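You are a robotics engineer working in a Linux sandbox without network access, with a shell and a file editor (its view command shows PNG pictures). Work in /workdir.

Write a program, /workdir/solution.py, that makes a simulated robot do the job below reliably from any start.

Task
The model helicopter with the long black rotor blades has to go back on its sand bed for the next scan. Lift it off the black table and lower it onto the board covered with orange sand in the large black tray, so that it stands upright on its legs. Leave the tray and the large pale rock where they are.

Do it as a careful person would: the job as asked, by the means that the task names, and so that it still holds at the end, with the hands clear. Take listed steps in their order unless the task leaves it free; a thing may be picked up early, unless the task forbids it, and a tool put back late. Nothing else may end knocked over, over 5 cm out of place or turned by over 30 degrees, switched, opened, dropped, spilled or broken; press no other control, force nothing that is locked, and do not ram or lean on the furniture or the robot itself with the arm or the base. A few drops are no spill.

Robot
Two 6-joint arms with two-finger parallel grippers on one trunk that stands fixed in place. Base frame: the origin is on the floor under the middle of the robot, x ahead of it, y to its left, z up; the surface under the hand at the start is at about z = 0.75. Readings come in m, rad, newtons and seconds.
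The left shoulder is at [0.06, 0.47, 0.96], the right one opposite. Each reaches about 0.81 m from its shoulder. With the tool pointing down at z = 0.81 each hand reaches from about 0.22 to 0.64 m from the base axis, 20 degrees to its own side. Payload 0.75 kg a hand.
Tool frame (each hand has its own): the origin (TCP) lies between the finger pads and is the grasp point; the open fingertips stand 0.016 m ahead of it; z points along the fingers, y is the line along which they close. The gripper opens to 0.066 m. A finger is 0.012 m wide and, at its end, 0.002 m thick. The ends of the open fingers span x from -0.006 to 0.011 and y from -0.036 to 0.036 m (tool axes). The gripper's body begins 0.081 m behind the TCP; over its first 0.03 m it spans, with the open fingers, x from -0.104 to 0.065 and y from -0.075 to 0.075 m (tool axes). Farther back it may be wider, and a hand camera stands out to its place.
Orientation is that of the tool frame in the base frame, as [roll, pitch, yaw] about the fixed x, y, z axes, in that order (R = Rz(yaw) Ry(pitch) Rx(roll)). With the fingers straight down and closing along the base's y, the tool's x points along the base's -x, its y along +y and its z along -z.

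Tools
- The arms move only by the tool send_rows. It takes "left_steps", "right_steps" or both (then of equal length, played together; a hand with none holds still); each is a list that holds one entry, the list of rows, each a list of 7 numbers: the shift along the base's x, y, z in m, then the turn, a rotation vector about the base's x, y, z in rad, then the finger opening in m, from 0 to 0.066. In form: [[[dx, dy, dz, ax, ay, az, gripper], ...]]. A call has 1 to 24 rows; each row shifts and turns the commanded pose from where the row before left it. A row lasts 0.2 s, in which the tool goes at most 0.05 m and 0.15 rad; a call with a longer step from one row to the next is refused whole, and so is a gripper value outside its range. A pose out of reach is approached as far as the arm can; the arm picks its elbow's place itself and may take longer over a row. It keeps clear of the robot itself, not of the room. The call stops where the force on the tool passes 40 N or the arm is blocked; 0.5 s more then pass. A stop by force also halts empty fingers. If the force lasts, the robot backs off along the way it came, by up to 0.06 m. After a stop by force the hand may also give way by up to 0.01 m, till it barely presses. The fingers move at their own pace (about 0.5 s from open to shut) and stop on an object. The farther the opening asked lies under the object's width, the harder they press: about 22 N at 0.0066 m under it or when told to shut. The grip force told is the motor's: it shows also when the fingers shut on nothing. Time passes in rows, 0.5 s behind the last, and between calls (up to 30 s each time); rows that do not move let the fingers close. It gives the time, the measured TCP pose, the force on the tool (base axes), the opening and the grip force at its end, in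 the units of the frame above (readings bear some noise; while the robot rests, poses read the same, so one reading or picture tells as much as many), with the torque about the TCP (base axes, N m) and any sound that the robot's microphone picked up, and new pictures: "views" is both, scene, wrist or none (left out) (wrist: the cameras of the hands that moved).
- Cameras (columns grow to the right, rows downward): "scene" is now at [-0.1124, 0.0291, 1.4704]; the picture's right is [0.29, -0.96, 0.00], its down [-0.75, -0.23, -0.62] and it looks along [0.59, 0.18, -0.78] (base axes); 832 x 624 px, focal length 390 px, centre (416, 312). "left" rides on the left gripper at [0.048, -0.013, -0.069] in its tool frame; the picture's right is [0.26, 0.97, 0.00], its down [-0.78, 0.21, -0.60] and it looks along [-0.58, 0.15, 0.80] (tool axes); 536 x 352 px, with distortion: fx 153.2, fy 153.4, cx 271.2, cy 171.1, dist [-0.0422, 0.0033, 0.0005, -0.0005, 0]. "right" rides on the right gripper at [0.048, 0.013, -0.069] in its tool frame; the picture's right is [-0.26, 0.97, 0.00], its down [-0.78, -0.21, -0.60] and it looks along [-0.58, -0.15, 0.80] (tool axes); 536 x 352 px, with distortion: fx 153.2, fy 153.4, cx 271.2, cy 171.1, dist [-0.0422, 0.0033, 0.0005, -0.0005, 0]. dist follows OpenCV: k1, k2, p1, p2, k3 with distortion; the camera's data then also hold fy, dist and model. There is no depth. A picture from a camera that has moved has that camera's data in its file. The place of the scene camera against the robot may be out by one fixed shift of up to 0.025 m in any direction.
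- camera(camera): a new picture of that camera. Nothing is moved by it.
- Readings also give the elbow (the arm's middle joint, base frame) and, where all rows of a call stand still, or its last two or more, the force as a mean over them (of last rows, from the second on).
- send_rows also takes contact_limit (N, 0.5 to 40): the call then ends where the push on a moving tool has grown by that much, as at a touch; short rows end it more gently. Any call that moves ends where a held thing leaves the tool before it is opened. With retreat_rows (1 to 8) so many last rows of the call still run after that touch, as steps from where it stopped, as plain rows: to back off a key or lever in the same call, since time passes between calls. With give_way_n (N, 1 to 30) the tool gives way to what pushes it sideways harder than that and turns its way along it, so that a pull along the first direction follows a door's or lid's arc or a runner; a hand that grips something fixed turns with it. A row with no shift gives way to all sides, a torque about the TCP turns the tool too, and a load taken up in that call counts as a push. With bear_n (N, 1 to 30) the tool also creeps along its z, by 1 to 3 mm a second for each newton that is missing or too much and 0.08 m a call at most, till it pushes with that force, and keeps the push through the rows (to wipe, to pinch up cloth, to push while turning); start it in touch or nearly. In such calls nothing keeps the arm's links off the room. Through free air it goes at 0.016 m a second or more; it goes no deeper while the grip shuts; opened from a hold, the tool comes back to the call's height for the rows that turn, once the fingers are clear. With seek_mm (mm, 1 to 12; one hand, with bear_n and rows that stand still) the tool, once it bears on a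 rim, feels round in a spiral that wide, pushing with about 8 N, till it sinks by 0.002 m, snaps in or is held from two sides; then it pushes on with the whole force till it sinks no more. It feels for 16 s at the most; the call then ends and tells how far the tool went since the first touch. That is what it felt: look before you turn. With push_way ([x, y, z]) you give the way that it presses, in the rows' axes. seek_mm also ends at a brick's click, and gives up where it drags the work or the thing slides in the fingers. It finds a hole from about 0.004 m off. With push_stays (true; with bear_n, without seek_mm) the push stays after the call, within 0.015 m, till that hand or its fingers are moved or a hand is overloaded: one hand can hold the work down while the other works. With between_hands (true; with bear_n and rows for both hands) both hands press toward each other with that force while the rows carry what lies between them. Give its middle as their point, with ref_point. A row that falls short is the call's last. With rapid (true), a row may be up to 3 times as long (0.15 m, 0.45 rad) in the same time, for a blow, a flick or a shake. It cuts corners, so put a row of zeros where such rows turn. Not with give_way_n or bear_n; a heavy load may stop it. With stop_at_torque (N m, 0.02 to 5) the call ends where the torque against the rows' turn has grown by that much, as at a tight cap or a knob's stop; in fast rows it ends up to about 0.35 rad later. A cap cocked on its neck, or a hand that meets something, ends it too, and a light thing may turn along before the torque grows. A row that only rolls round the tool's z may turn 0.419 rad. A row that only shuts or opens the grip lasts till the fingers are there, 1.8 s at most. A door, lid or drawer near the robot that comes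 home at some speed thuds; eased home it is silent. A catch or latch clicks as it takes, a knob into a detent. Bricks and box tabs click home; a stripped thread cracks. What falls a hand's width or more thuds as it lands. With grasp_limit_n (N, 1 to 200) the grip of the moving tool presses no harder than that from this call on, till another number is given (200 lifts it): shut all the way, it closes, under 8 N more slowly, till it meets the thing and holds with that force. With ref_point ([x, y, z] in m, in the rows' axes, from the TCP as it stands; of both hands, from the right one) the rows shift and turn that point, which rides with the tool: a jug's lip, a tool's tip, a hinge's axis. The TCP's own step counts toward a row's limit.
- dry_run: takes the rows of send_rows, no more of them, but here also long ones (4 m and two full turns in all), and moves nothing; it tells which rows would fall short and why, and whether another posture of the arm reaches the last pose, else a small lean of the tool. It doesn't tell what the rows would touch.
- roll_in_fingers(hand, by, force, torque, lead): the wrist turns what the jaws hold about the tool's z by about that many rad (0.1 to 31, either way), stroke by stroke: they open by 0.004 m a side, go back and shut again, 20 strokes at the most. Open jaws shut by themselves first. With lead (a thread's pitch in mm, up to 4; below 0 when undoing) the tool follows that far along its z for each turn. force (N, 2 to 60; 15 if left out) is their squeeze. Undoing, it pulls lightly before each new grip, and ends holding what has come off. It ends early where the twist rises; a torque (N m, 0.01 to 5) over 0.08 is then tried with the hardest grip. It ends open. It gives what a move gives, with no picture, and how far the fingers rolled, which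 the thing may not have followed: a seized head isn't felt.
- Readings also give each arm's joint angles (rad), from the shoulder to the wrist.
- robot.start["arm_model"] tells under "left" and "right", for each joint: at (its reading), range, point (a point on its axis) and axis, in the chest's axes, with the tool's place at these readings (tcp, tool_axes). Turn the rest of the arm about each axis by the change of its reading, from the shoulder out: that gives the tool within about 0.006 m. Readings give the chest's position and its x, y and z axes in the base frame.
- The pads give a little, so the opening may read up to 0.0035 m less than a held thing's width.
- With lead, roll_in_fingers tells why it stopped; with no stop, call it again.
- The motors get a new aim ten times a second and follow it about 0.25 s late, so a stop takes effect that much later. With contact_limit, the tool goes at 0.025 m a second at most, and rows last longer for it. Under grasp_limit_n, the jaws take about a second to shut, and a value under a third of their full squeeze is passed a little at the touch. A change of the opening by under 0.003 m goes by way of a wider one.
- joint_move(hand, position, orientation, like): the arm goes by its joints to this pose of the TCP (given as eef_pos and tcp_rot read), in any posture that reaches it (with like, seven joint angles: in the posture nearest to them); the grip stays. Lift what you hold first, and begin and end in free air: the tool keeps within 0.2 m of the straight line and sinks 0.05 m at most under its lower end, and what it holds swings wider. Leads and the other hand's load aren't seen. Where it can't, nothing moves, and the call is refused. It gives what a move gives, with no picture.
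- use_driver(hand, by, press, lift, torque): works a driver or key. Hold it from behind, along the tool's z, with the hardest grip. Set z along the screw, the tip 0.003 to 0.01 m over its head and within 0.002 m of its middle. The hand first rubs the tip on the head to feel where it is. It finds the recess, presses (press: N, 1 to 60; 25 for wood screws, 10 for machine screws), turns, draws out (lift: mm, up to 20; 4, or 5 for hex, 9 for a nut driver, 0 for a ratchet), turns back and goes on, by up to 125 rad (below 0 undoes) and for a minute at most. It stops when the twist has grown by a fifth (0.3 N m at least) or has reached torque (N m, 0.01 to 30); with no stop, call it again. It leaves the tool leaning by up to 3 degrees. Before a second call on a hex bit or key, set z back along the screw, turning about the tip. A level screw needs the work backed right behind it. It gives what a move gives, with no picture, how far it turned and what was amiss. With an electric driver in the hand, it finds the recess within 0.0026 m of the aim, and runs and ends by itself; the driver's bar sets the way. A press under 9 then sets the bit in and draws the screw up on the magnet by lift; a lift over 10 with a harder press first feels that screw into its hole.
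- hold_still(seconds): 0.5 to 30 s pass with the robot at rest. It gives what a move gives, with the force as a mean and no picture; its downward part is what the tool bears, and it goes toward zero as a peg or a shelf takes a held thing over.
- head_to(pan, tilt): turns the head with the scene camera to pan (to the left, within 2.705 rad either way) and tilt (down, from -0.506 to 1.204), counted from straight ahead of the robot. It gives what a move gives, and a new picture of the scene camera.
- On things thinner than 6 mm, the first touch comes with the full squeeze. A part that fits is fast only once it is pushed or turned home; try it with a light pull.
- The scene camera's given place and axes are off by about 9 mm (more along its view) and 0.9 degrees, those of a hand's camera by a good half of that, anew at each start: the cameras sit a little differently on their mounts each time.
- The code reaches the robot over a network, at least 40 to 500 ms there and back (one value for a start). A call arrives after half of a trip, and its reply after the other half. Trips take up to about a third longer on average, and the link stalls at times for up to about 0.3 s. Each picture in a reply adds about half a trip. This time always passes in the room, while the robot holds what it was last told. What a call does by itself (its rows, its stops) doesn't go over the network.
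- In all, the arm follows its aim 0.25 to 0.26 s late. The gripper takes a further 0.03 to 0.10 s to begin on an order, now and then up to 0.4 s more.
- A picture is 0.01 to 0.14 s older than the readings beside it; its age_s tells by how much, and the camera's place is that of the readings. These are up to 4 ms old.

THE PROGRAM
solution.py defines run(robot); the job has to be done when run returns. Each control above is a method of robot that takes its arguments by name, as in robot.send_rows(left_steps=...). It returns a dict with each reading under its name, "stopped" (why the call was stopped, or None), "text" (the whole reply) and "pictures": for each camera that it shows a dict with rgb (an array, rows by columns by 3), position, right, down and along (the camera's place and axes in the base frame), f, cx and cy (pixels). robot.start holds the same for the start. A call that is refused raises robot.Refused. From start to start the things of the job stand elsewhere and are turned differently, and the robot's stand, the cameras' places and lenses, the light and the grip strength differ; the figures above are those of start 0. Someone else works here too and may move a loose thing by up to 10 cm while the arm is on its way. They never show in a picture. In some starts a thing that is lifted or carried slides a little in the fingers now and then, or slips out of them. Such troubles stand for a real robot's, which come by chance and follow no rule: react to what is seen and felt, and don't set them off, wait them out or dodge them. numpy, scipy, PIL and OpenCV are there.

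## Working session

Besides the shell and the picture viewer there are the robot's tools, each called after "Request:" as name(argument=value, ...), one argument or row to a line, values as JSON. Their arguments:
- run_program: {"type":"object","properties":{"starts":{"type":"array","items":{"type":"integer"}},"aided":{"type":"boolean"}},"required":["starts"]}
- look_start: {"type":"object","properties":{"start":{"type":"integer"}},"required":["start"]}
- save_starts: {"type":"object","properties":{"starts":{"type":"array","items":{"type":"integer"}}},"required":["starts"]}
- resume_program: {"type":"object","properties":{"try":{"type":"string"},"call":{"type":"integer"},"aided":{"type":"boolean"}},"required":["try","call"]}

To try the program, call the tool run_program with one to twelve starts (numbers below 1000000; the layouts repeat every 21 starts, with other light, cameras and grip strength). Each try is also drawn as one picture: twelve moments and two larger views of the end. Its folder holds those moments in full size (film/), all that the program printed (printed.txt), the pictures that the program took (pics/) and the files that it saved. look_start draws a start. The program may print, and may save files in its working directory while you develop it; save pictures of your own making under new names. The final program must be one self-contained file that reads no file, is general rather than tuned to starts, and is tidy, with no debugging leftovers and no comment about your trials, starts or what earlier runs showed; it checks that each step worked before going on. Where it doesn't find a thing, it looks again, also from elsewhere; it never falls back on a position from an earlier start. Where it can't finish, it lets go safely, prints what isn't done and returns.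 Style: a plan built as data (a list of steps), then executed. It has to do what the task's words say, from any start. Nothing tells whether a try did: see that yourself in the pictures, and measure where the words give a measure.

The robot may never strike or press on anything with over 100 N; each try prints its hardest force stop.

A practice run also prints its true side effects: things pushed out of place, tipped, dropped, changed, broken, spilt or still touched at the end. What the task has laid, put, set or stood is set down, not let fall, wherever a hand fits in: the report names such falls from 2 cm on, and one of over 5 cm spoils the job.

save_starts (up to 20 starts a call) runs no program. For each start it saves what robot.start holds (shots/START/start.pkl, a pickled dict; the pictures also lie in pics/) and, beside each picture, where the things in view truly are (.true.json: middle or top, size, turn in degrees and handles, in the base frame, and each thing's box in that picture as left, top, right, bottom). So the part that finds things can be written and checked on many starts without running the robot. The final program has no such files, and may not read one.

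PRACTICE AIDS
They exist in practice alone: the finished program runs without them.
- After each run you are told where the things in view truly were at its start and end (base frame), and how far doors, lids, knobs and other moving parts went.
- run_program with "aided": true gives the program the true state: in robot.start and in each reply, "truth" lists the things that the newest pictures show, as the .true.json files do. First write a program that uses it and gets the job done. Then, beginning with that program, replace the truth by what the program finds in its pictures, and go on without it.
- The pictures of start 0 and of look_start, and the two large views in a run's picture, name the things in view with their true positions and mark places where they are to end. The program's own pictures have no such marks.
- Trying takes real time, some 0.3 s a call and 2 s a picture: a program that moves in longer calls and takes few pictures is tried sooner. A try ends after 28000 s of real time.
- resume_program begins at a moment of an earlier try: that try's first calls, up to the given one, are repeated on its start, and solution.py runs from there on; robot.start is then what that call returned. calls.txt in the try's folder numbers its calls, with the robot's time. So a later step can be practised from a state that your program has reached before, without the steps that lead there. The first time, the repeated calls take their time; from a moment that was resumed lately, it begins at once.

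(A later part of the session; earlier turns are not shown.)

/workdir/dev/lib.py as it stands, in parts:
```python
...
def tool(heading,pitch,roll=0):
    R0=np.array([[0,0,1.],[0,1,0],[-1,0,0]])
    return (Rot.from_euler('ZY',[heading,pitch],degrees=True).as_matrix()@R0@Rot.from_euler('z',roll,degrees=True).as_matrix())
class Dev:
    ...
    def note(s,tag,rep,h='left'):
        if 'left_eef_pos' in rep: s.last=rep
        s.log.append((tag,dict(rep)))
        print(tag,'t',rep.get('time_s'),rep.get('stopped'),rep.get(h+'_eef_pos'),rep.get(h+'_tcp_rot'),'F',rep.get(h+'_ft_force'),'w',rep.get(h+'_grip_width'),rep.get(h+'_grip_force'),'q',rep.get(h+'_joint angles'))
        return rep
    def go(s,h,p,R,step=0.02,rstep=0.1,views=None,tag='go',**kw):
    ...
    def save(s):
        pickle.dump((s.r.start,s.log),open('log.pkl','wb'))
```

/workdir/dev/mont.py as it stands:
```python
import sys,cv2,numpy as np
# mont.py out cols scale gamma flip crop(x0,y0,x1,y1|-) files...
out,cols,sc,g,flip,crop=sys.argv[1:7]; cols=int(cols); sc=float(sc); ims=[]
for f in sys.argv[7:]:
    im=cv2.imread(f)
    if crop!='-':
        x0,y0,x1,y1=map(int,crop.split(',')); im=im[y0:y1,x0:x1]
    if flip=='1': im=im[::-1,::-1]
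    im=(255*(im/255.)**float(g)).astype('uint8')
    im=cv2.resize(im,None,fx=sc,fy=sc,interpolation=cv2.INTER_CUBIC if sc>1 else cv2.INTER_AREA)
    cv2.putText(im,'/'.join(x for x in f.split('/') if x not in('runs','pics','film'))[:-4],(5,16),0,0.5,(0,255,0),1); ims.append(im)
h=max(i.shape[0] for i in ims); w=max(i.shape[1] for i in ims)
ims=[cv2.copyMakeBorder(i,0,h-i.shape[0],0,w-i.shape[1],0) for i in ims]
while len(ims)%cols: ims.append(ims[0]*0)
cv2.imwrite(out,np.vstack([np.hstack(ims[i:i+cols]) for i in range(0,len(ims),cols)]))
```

View /workdir/pics/m.png

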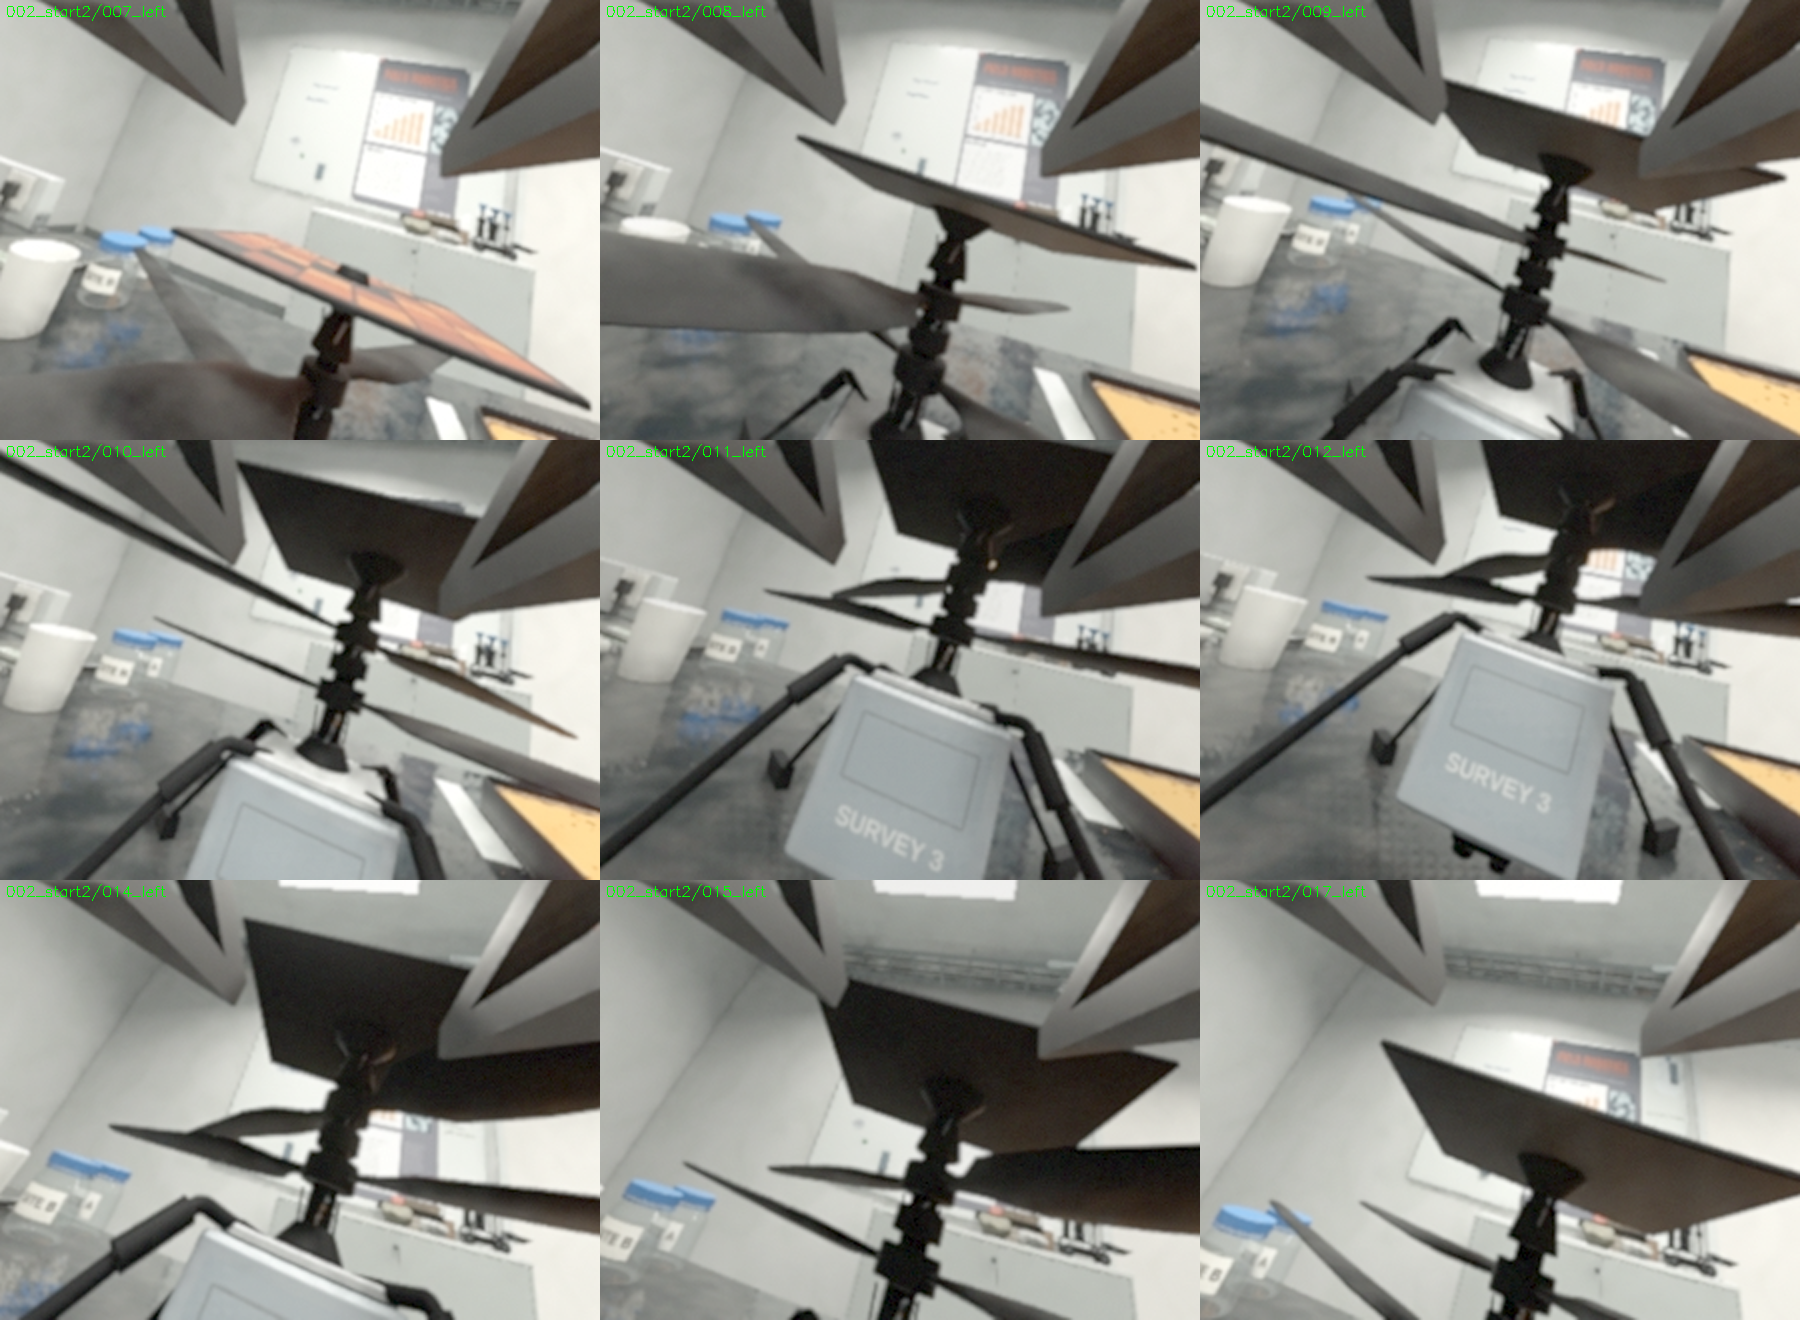

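```bash
cd /workdir; P=runs/002_start2/pics
python3 dev/mont.py pics/m.png 2 1.7 0.6 0 - $P/004_left.png $P/005_left.png $P/013_right.png $P/016_right.png
```

```text
(no output)
```

View /workdir/pics/m.png

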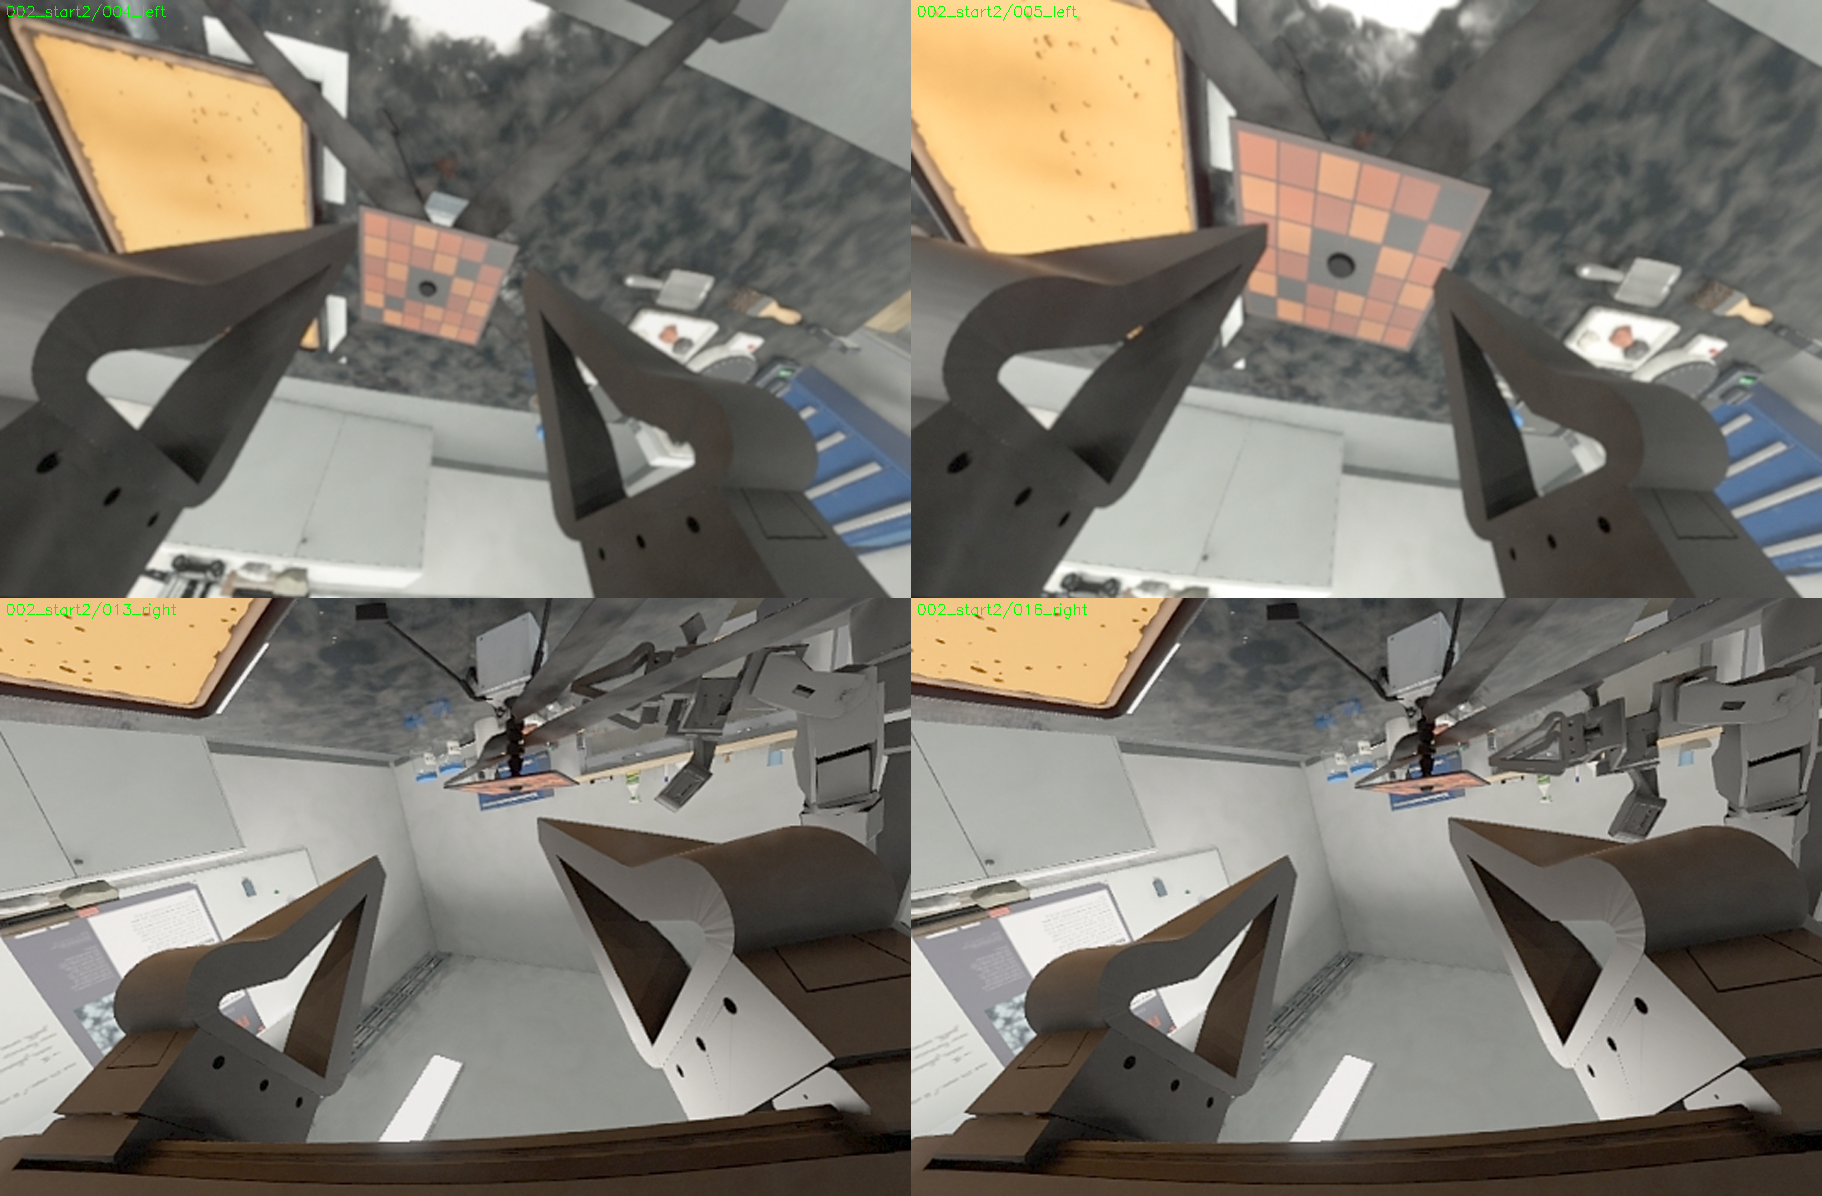

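```bash
cd /workdir; cat > dev/rect.py <<'E'
import sys; sys.path.insert(0,'dev')
import numpy as np, cv2, pickle
np.set_printoptions(precision=4,suppress=True,linewidth=170)
s,l=pickle.load(open('runs/002_start2/log.pkl','rb'))
def K(p): return np.array([[p['f'],0,p['cx']],[0,p.get('fy',p['f']),p['cy']],[0,0,1.]]),np.array(p.get('dist',np.zeros(5)),float)
outs=[]
s18=pickle.load(open('shots/18/start.pkl','rb')); s15=pickle.load(open('shots/15/start.pkl','rb'))
for p,c in [(l[3][1]['pictures']['left'],(np.array([[1230,116],[1492,189],[1412,353],[1244,312]])-[911,0])/1.7-0.2),
            (l[2][1]['pictures']['left'],(np.array([[358,205],[520,245],[476,347],[358,317]])-[0,0])/1.7-0.2),
            (s15['pictures']['left'],(np.array([[495,810],[570,985],[410,1045],[285,925]])-[0,598])/1.7-0.2)]:
    k,d=K(p); h=0.05
    obj=np.array([[-h,h,0],[h,h,0],[h,-h,0],[-h,-h,0]])
    ok,rv,tv=cv2.solvePnP(obj,c,k,d,flags=cv2.SOLVEPNP_IPPE)
    rv,tv=cv2.solvePnPRefineLM(obj,c,k,d,rv,tv)
    print(cv2.projectPoints(obj,rv,tv,k,d)[0][:,0]-c)
    Rc=np.array([p['right'],p['down'],p['along']]).T
    print(p['position'],Rc@tv.ravel()+p['position'],Rc@cv2.Rodrigues(rv)[0])
    g=np.linspace(-0.06,0.06,600); X,Y=np.meshgrid(g,-g)
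    uv=cv2.projectPoints(np.c_[X.ravel(),Y.ravel(),0*X.ravel()],rv,tv,k,d)[0].reshape(600,600,2).astype('f4')
    outs.append(cv2.remap(p['rgb'],uv[...,0],uv[...,1],cv2.INTER_CUBIC)[...,::-1])
cv2.imwrite('pics/m.png',np.hstack(outs))
E
python3 dev/rect.py
```

```text
[[-0.0218 -0.2273]
 [ 0.306  -0.2836]
 [-1.5188  0.0108]
 [ 1.0502  0.7641]]
[0.42   0.2895 1.1292] [0.4845 0.2916 1.0213] [[-0.0211 -0.999   0.0408]
 [ 0.995  -0.0249 -0.0962]
 [ 0.0972  0.0386  0.9945]]
[[-0.134  -0.9832]
 [-0.2598  0.6851]
 [-0.1948 -0.5661]
 [ 0.7091  0.992 ]]
[0.3514 0.2859 1.2009] [0.4635 0.2897 1.0495] [[-0.0146 -0.9982  0.0592]
 [ 0.9969 -0.0192 -0.0762]
 [ 0.0771  0.0578  0.9953]]
[[-0.1513  0.831 ]
 [ 0.6721 -0.6084]
 [ 0.0105  0.2235]
 [-0.3896 -0.6439]]
[0.394  0.308  1.0904] [0.492  0.325  1.0101] [[ 0.7333 -0.6597 -0.1651]
 [ 0.6687  0.7435 -0.0011]
 [ 0.1235 -0.1095  0.9863]]
```

View /workdir/pics/m.png

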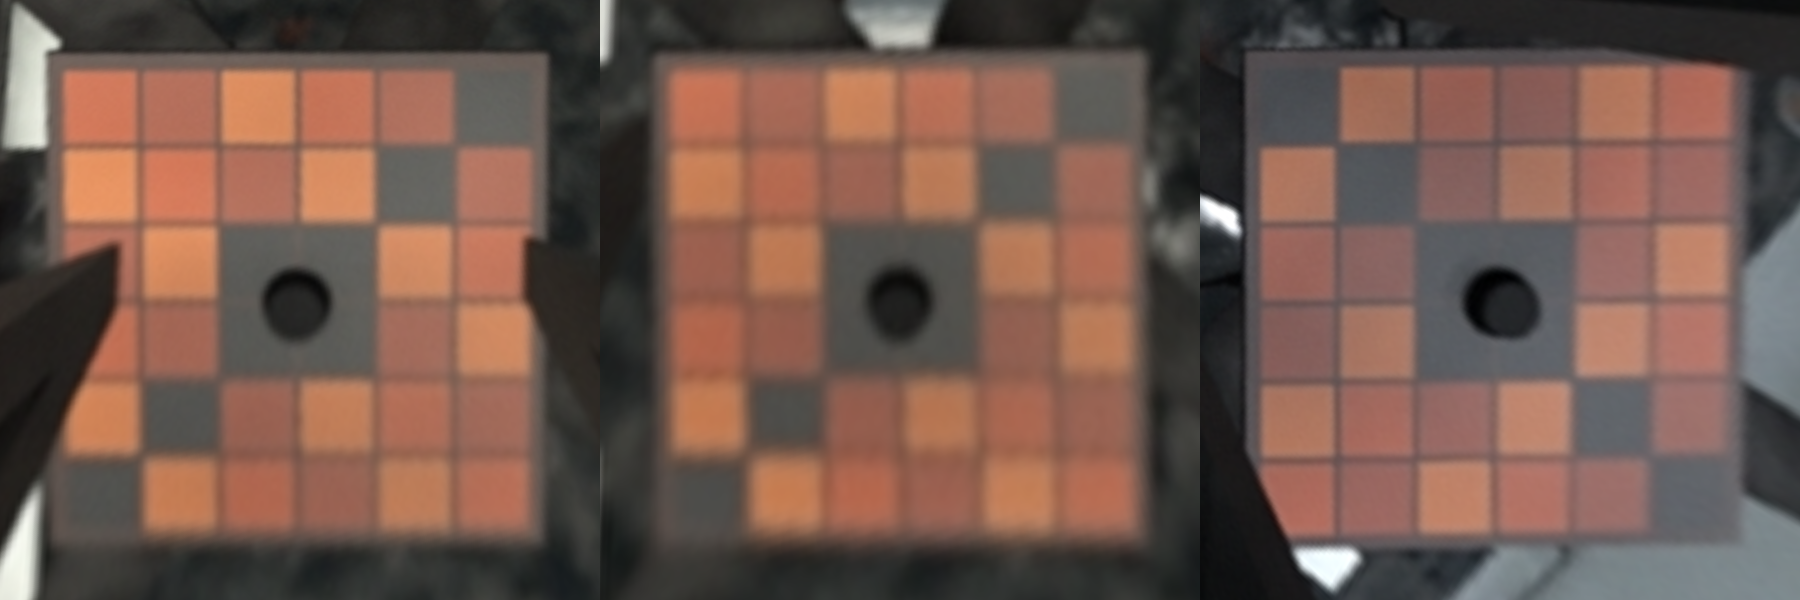

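```bash
cd /workdir; cat > dev/ex2.py <<'E'
def run(robot):
    D=Dev(robot)
    try:
        D.go('left',[0.36,0.27,1.14],tool(0,90))
        D.go('right',[0.33,-0.35,1.1],tool(0,90))
        D.go('left',[0.36,0.2,1.22],tool(-50,40))
        D.note('head',robot.head_to(pan=0.3,tilt=0.45))
        for roll in (0,25,-65,-25):
            D.go('left',[0.30,0.05,1.27],tool(-80,0,roll),views='both',tag='roll%d'%roll)
        D.grip['left']=0.015
        D.go('left',[0.30,0.05,1.27],tool(-80,0,25),views='both')
        D.go('left',[0.30,0.05,1.27],tool(-80,0,-65),views='both')
        D.grip['left']=0.0
        D.go('left',[0.30,0.05,1.27],tool(-80,0,0),views='both')
    finally: D.save()
E
cat dev/lib.py dev/ex2.py > solution.py
```

```text
(no output)
```

Request:
run_program(
  starts=[2],
  aided=true,
)

```text
start 2: the program ran to its end; ended at 30 s after 11 calls; force stops 0; side effects: none; picture: runs/003_start2/film.png
truly, at the start (base frame, m): model helicopter middle [0.489, 0.311, 0.869], turned -89.0 degrees; sandy wooden board top [0.607, -0.094, 0.767], turned -91.0 degrees; upper rotor middle [0.498, 0.304, 0.927], turned to 0.0 degrees (shut 0.0, open 360.0); lower rotor middle [0.494, 0.307, 0.897], turned to -0.0 degrees (shut 0.0, open 360.0); tape strip middle [0.329, 0.025, 0.75], turned -90.0 degrees; tape strip middle [0.413, 0.117, 0.75], turned 0.0 degrees; lens flap middle [0.349, -0.341, 0.9], turned to 170.0 degrees (shut 0.0, open 170.0)
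truly, at the end (base frame, m): model helicopter middle [0.489, 0.311, 0.869], turned -89.0 degrees; sandy wooden board top [0.607, -0.094, 0.767], turned -91.0 degrees; lens flap middle [0.349, -0.341, 0.9], turned to 170.0 degrees (shut 0.0, open 170.0); mode dial middle [0.33, -0.462, 0.844], turned to 0.0 degrees (shut 0.0, open 120.0); shutter button middle [0.4, -0.425, 0.839], slid to -0.0 (shut 0.0, open 0.002); battery lid middle [0.433, -0.43, 0.827], turned to -0.0 degrees (shut 0.0, open 110.0); zoom ring middle [0.358, -0.39, 0.8], turned to 0.0 degrees (shut 0.0, open 70.0); camera middle [0.376, -0.412, 0.804], turned -170.0 degrees; battery lid latch middle [0.454, -0.419, 0.806], slid to 0.0 (shut 0.0, open 0.014)
truly, parts that move: upper rotor turns from 0 (shut) to 360 (open) degrees: 0 at the start, 0 to 0 on the way, 0 at the end; lower rotor turns from 0 (shut) to 360 (open) degrees: -0 at the start, -0 to -0 on the way, -0 at the end; lens flap turns from 0 (shut) to 170 (open) degrees: 170 at the start, 170 to 170 on the way, 170 at the end; shutter button slides from 0 (shut) to 2 (open) mm: -0 at the start, -0 to -0 on the way, -0 at the end; mode dial turns from 0 (shut) to 120 (open) degrees: 0 at the start, 0 to 0 on the way, 0 at the end; camera power switch slides from 0 (shut) to 10 (open) mm: 0 at the start, 0 to 0 on the way, 0 at the end; battery lid turns from 0 (shut) to 110 (open) degrees: -0 at the start, -0 to -0 on the way, -0 at the end; zoom ring turns from 0 (shut) to 70 (open) degrees: 0 at the start, 0 to 0 on the way, 0 at the end
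go t 1.8 None [0.3651, 0.2686, 1.1314] [3.129, -0.021, -3.14] F [1.6, 0.0, -7.3] w 0.0659 0.1 q [0.583, 0.07, 0.0, 1.246, 0.002, 1.852, 0.585]
    err mm [ 5.1 -1.4 -8.6] deg [0.7205 1.2038 0.0837]
go t 5.6 None [0.3324, -0.3477, 1.1027] [3.134, -0.016, 3.14] F [12.6, 7.2, 6.5] w 0.0662 0.1 q [0.412, -0.185, 0.0, 1.634, 0.014, 1.705, 0.415]
    err mm [2.4 2.3 2.7] deg [ 0.4357  0.9164 -0.0947]
go t 8.8 None [0.359, 0.1989, 1.2217] [-3.112, 0.876, 2.278] F [8.0, -8.4, 9.7] w 0.0659 0.2 q [0.637, -0.307, 0.0, 1.588, 0.237, 1.016, -0.276]
    err mm [-1.  -1.1  1.7] deg [-0.8487  0.7065 -0.7809]
head t 10.1 None [0.3589, 0.1988, 1.2219] [-3.112, 0.88, 2.278] F [7.1, -7.9, 9.3] w 0.0659 0.1 q [0.637, -0.309, 0.0, 1.59, 0.241, 1.012, -0.278]
roll0 t 12.6 None [0.2996, 0.0545, 1.2741] [0.968, 1.56, -0.415] F [-4.9, 5.6, -2.9] w 0.0659 0.1 q [0.824, -0.201, 0.0, 1.749, 1.543, 0.56, -1.545]
    err mm [-0.4  4.5  4.1] deg [-0.2532 -0.5644  0.7599]
roll25 t 14.3 None [0.2987, 0.048, 1.2691] [1.573, 1.143, 0.162] F [-4.9, 8.3, -3.4] w 0.0659 0.1 q [0.827, -0.178, 0.0, 1.738, 1.552, 0.583, -1.976]
    err mm [-1.3 -2.  -0.9] deg [-0.0298  0.491  -0.8327]
roll-65 t 18.2 None [0.3015, 0.0468, 1.2657] [-1.595, 0.44, -2.962] F [-2.2, 1.7, -3.0] w 0.0659 0.0 q [0.84, -0.178, 0.0, 1.735, 1.504, 0.543, -0.377]
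    err mm [ 1.5 -3.2 -4.3] deg [1.2731 0.0143 0.8783]
roll-25 t 20.5 None [0.2999, 0.0495, 1.2701] [-1.578, 1.119, -2.988] F [-2.8, 1.5, -2.7] w 0.0659 0.1 q [0.82, -0.178, 0.0, 1.733, 1.539, 0.592, -1.084]
    err mm [-0.1 -0.5  0.1] deg [ 0.0302  0.9031 -0.8271]
go t 23.0 None [0.3006, 0.0501, 1.2693] [1.599, 1.131, 0.184] F [-1.2, -0.4, -2.3] w 0.0149 0.1 q [0.817, -0.178, 0.0, 1.73, 1.518, 0.597, -1.958]
    err mm [ 0.6  0.1 -0.7] deg [ 0.7099 -0.0731 -0.9209]
go t 26.9 None [0.3042, 0.0482, 1.2646] [-1.606, 0.438, -2.954] F [6.2, -3.9, -0.7] w 0.0149 0.0 q [0.836, -0.18, 0.0, 1.733, 1.478, 0.536, -0.351]
    err mm [ 4.2 -1.8 -5.4] deg [1.8147 0.2351 1.6022]
go t 30.2 None [0.297, 0.0512, 1.2708] [-2.632, 1.545, 2.224] F [-3.4, 0.1, -7.2] w 0.0 21.7 q [0.815, -0.183, 0.0, 1.721, 1.485, 0.614, -1.47]
    err mm [-3.   1.2  0.8] deg [ 1.1598  0.9163 -1.7716]
```

```bash
cd /workdir; cat > dev/grip.py <<'E'
import sys; sys.path.insert(0,'dev')
import numpy as np, cv2, pickle
from scipy.spatial.transform import Rotation as Rot
s,l=pickle.load(open('runs/003_start2/log.pkl','rb'))
outs=[]
for i,plane in ((8,'xz'),(9,'yz'),(5,'xz'),(6,'yz')):
    r=l[i][1]; p=r['pictures']['scene']; P=np.array(r['left_eef_pos']); R=Rot.from_euler('xyz',r['left_tcp_rot']).as_matrix()
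    a=np.arange(-0.17,0.04,0.00025); b=np.arange(-0.11,0.09,0.00025)
    A,B=np.meshgrid(a,b)
    L=np.stack([B,0*A,A],-1) if plane=='xz' else np.stack([0*A,B+0.01,A],-1)
    W=L@R.T+P-p['position']; z=W@p['along']
    print(i,R.T@(p['position']-P))
    u=p['cx']+p['f']*(W@p['right'])/z; v=p['cy']+p['f']*(W@p['down'])/z
    im=cv2.remap(p['rgb'],u.astype('f4'),v.astype('f4'),cv2.INTER_CUBIC)[...,::-1]
    im=(255*(im/255.)**0.6).astype('uint8').copy()
    for x in range(-160,41,20):
        c=int((x/1000+0.17)/0.00025); cv2.line(im,(c,0),(c,799),(0,160,0),1); cv2.putText(im,str(x),(c+2,12),0,0.45,(0,0,255),1)
    for y in range(-100,90,20):
        c=int((y/1000+0.11-(0.01 if plane=='yz' else 0))/0.00025); cv2.line(im,(0,c),(839,c),(0,160,0),1); cv2.putText(im,str(y),(2,c-2),0,0.45,(0,0,255),1)
    outs.append(im)
cv2.imwrite('pics/m.png',np.hstack(outs[:2]))
E
python3 dev/grip.py
```

```text
8 [-0.39150539 -0.24076264 -0.05131213]
9 [ 0.24062024 -0.39416387 -0.07591556]
5 [-0.38836176 -0.24299418 -0.05086943]
6 [ 0.23810285 -0.39348182 -0.06934279]
```

View /workdir/pics/m.png

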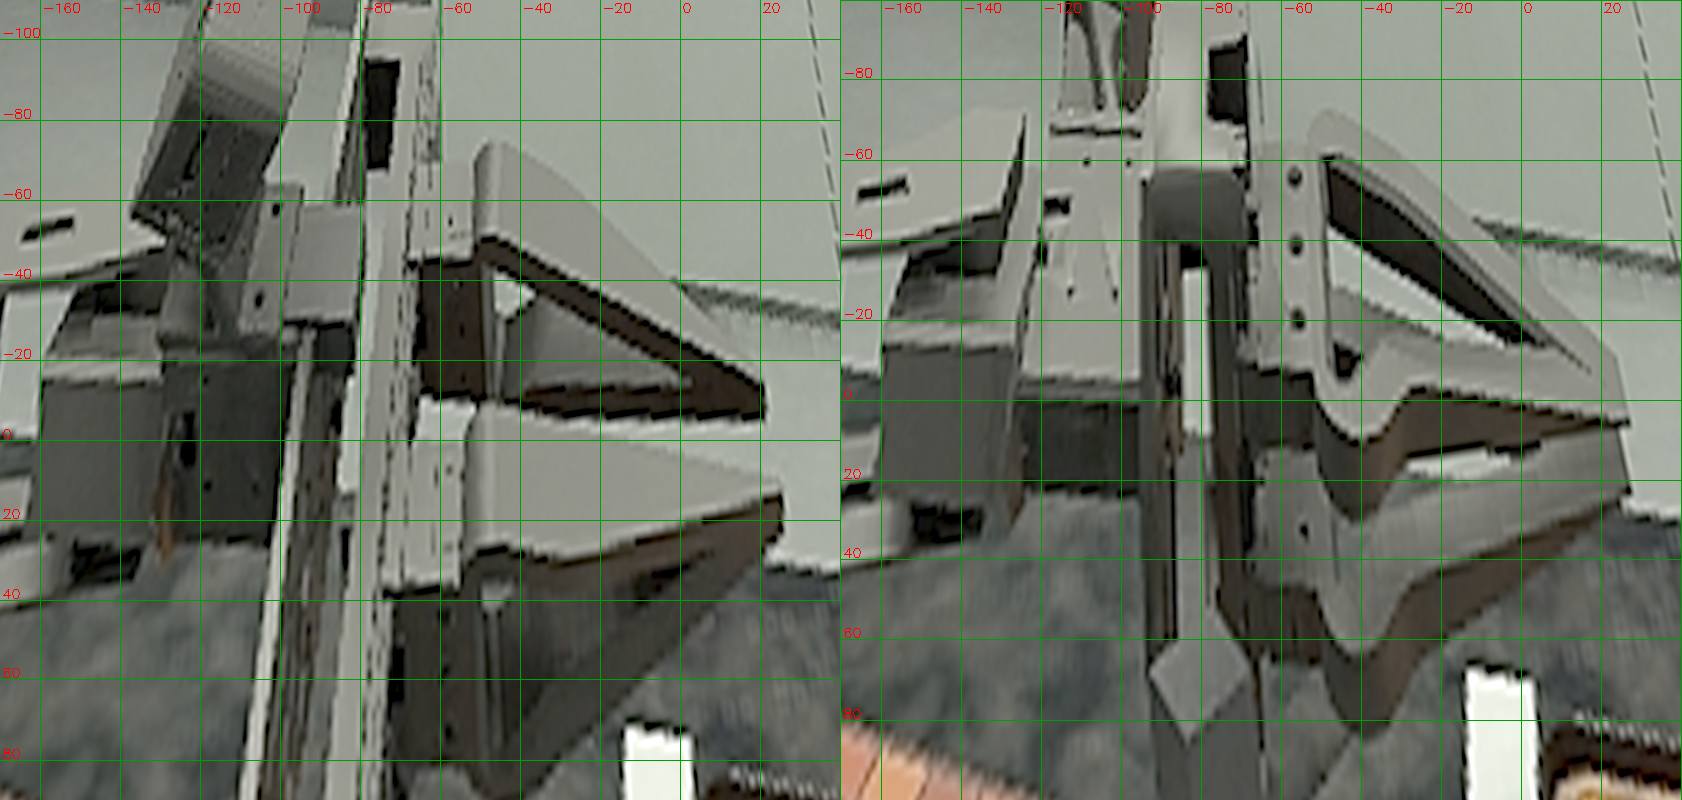

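```bash
cd /workdir; sed -i "s/((8,'xz'),(9,'yz'),(5,'xz'),(6,'yz'))/((7,'xz'),(7,'xz2'))/; s/L=np.stack(\[B,0\*A,A\],-1) if plane=='xz' else np.stack(\[0\*A,B+0.01,A\],-1)/L=np.stack([B,0*A-(0.045 if plane=='xz' else 0),A],-1)/" dev/grip.py; python3 dev/grip.py
```

```text
7 [-0.05873153 -0.45491697 -0.05017005]
7 [-0.05873153 -0.45491697 -0.05017005]
```

View /workdir/pics/m.png

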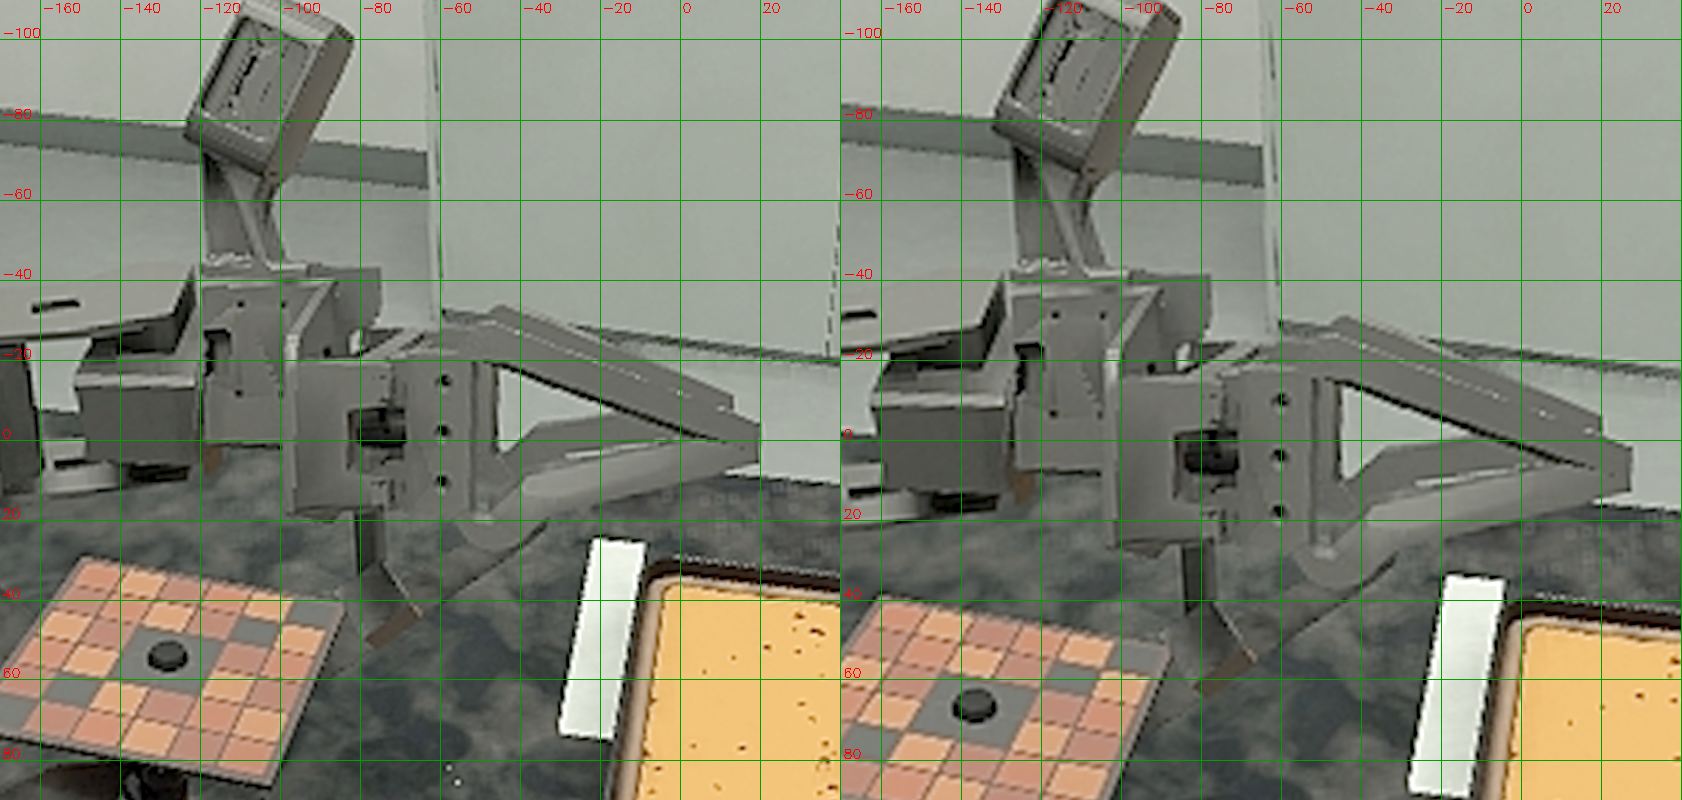

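```bash
cd /workdir; cat > dev/vis.py <<'E'
import numpy as np, cv2
from scipy.spatial.transform import Rotation as Rot
from scipy.optimize import least_squares
from scipy import ndimage
np.set_printoptions(precision=4,suppress=True,linewidth=170)
class View:
    def __init__(s,p):
        s.rgb=np.asarray(p['rgb'],np.float32); s.p=np.array(p['position'],float)
        s.R=Rot.from_matrix(np.array([p['right'],p['down'],p['along']],float).T).as_matrix()
        s.f=np.array([p['f'],p.get('fy',p['f'])]); s.c=np.array([p['cx'],p['cy']])-OFF; s.d=np.array(p.get('dist',np.zeros(5)),float)
    def project(s,X):
        c=(X-s.p)@s.R; z=np.maximum(c[...,2],1e-3); x,y=c[...,0]/z,c[...,1]/z
        k1,k2,p1,p2,k3=s.d; r=x*x+y*y; g=1+r*(k1+r*(k2+r*k3))
        return np.stack([x*g+2*p1*x*y+p2*(r+2*x*x),y*g+p1*(r+2*y*y)+2*p2*x*y],-1)*s.f+s.c
    def rays(s,uv):
        K=np.array([[s.f[0],0,s.c[0]],[0,s.f[1],s.c[1]],[0,0,1]])
        n=cv2.undistortPointsIter(np.array(uv,float).reshape(-1,1,2),K,s.d,None,None,(3,30,1e-8))[:,0]
        d=np.c_[n,np.ones(len(n))]@s.R.T
        return d/np.linalg.norm(d,axis=1)[:,None]
    def plane(s,uv,z):
        d=s.rays(uv); return s.p+d*((z-s.p[2])/d[:,2])[:,None]
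    def sample(s,uv,img=None):
        img=s.rgb if img is None else img
        return np.stack([ndimage.map_coordinates(img[...,k],[uv[...,1],uv[...,0]],order=1,mode='nearest') for k in range(img.shape[2])],-1)
OFF=0.5
PITCH=0.0215
# rows: +y..-y ; cols -x..+x
PAT=['RDORDG','ORDOGD','DOGGOR','RDGGDO','OGDORD','GORDOR']
COL={'R':(195,100,75),'D':(165,95,80),'O':(210,125,75),'G':(80,82,78)}
def texture(res=24,cols=None):
    n=int(6.6*res); g=(np.arange(n)+0.5)/res-3.3; U,V=np.meshgrid(g,-g)
    C=np.array([[COL[c] for c in r] for r in PAT],float) if cols is None else cols
    T=C[np.clip(np.floor(3-V),0,5).astype(int),np.clip(np.floor(U+3),0,5).astype(int)]
    line=(np.abs(U-np.round(U))<0.04)|(np.abs(V-np.round(V))<0.04)|(np.abs(U)>3)|(np.abs(V)>3)
    T[line]=(110,88,82)
    return U,V,T.astype('f4')
def fit(v,c,R,blur=(0.3,0.15,0.08),cols=None):
    U,V,T=texture(24,cols)
    m=(np.abs(U)<3.1)&(np.abs(V)<3.1)&(np.hypot(U,V)>0.7); m[::2]=False; m[:,::2]=False
    X=np.c_[U[m],V[m],0*U[m]]*PITCH
    for b in blur:
        px=PITCH*v.f[0]/np.linalg.norm(c-v.p)
        Tb=cv2.GaussianBlur(T,(0,0),24*np.hypot(b,0.8/px))[m]
        img=cv2.GaussianBlur(v.rgb,(0,0),max(b*px*0.8,0.01))
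        w=np.ones(len(X))
        for it in range(12):
            P=X@R.T; uv=v.project(P+c); S=v.sample(uv,img)
            J=[]
            for k in range(6):
                e=np.zeros(3); e[k%3]=1
                dP=e*0.001 if k<3 else np.cross(e,P)*0.015
                J.append((v.sample(v.project(P+c+dP),img)-v.sample(v.project(P+c-dP),img))/2)
            J=np.stack(J,-1)
            res=np.zeros_like(S); 
            for k in range(3):
                A=np.c_[Tb[:,k],Tb[:,0]-Tb[:,2],np.ones(len(X)),X[:,:2]*10]*w[:,None]
                Q=np.linalg.qr(A)[0]
                res[:,k]=S[:,k]-(A/w[:,None])@np.linalg.lstsq(A,S[:,k]*w,rcond=None)[0]
                Jk=J[:,k]*w[:,None]; J[:,k]=Jk-Q@(Q.T@Jk)
            dx=-np.linalg.lstsq(J.reshape(-1,6),(res*w[:,None]).ravel(),rcond=None)[0]
            c=c+dx[:3]*0.001; R=Rot.from_rotvec(dx[3:]*0.015).as_matrix()@R
            e=np.linalg.norm(res,axis=1); w=1/np.sqrt(1+(e/(1.5*np.median(e)+1))**4)
    sc=np.corrcoef(S[:,0]-S[:,2],Tb[:,0]-Tb[:,2])[0,1]
    return c,R,sc,np.median(e)
def rectify(v,c,R,half=0.085,n=200):
    g=np.linspace(-half,half,n); U,V=np.meshgrid(g,-g)
    return v.sample(v.project(np.stack([U,V,0*U],-1)@R.T+c))
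def truth_panel(t,k=0):
    y=np.radians(t['yaw']); d=y+np.radians(50)
    R=Rot.from_rotvec(np.radians(8)*np.array([-np.sin(d),np.cos(d),0])).as_matrix()@Rot.from_euler('z',y+k*np.pi/2).as_matrix()
    return np.array([*t['centre'][:2],0.979])+0.019*np.array([np.cos(d),np.sin(d),0]),R
E
cat > dev/t2.py <<'E'
import sys; sys.path.insert(0,'dev')
from vis import *
import pickle,json,os
outs=[]
for s in sorted(int(x) for x in os.listdir('shots') if os.path.exists(f'shots/{x}/start.pkl')):
    d=pickle.load(open(f'shots/{s}/start.pkl','rb'))
    t=[t for t in json.load(open(f'shots/{s}/pics/000_scene.true.json'))['things'] if t['name']=='model helicopter'][0]
    c,R=truth_panel(t)
    outs.append(np.vstack([rectify(View(d['pictures'][k]),c,R,0.1,110) for k in ('scene','left')]))
cv2.imwrite('pics/m.png',np.hstack(outs)[...,::-1])
E
python3 dev/t2.py
```

```text
[ WARN:0@1.300] global loadsave.cpp:1063 imwrite_ Unsupported depth image for selected encoder is fallbacked to CV_8U.
```

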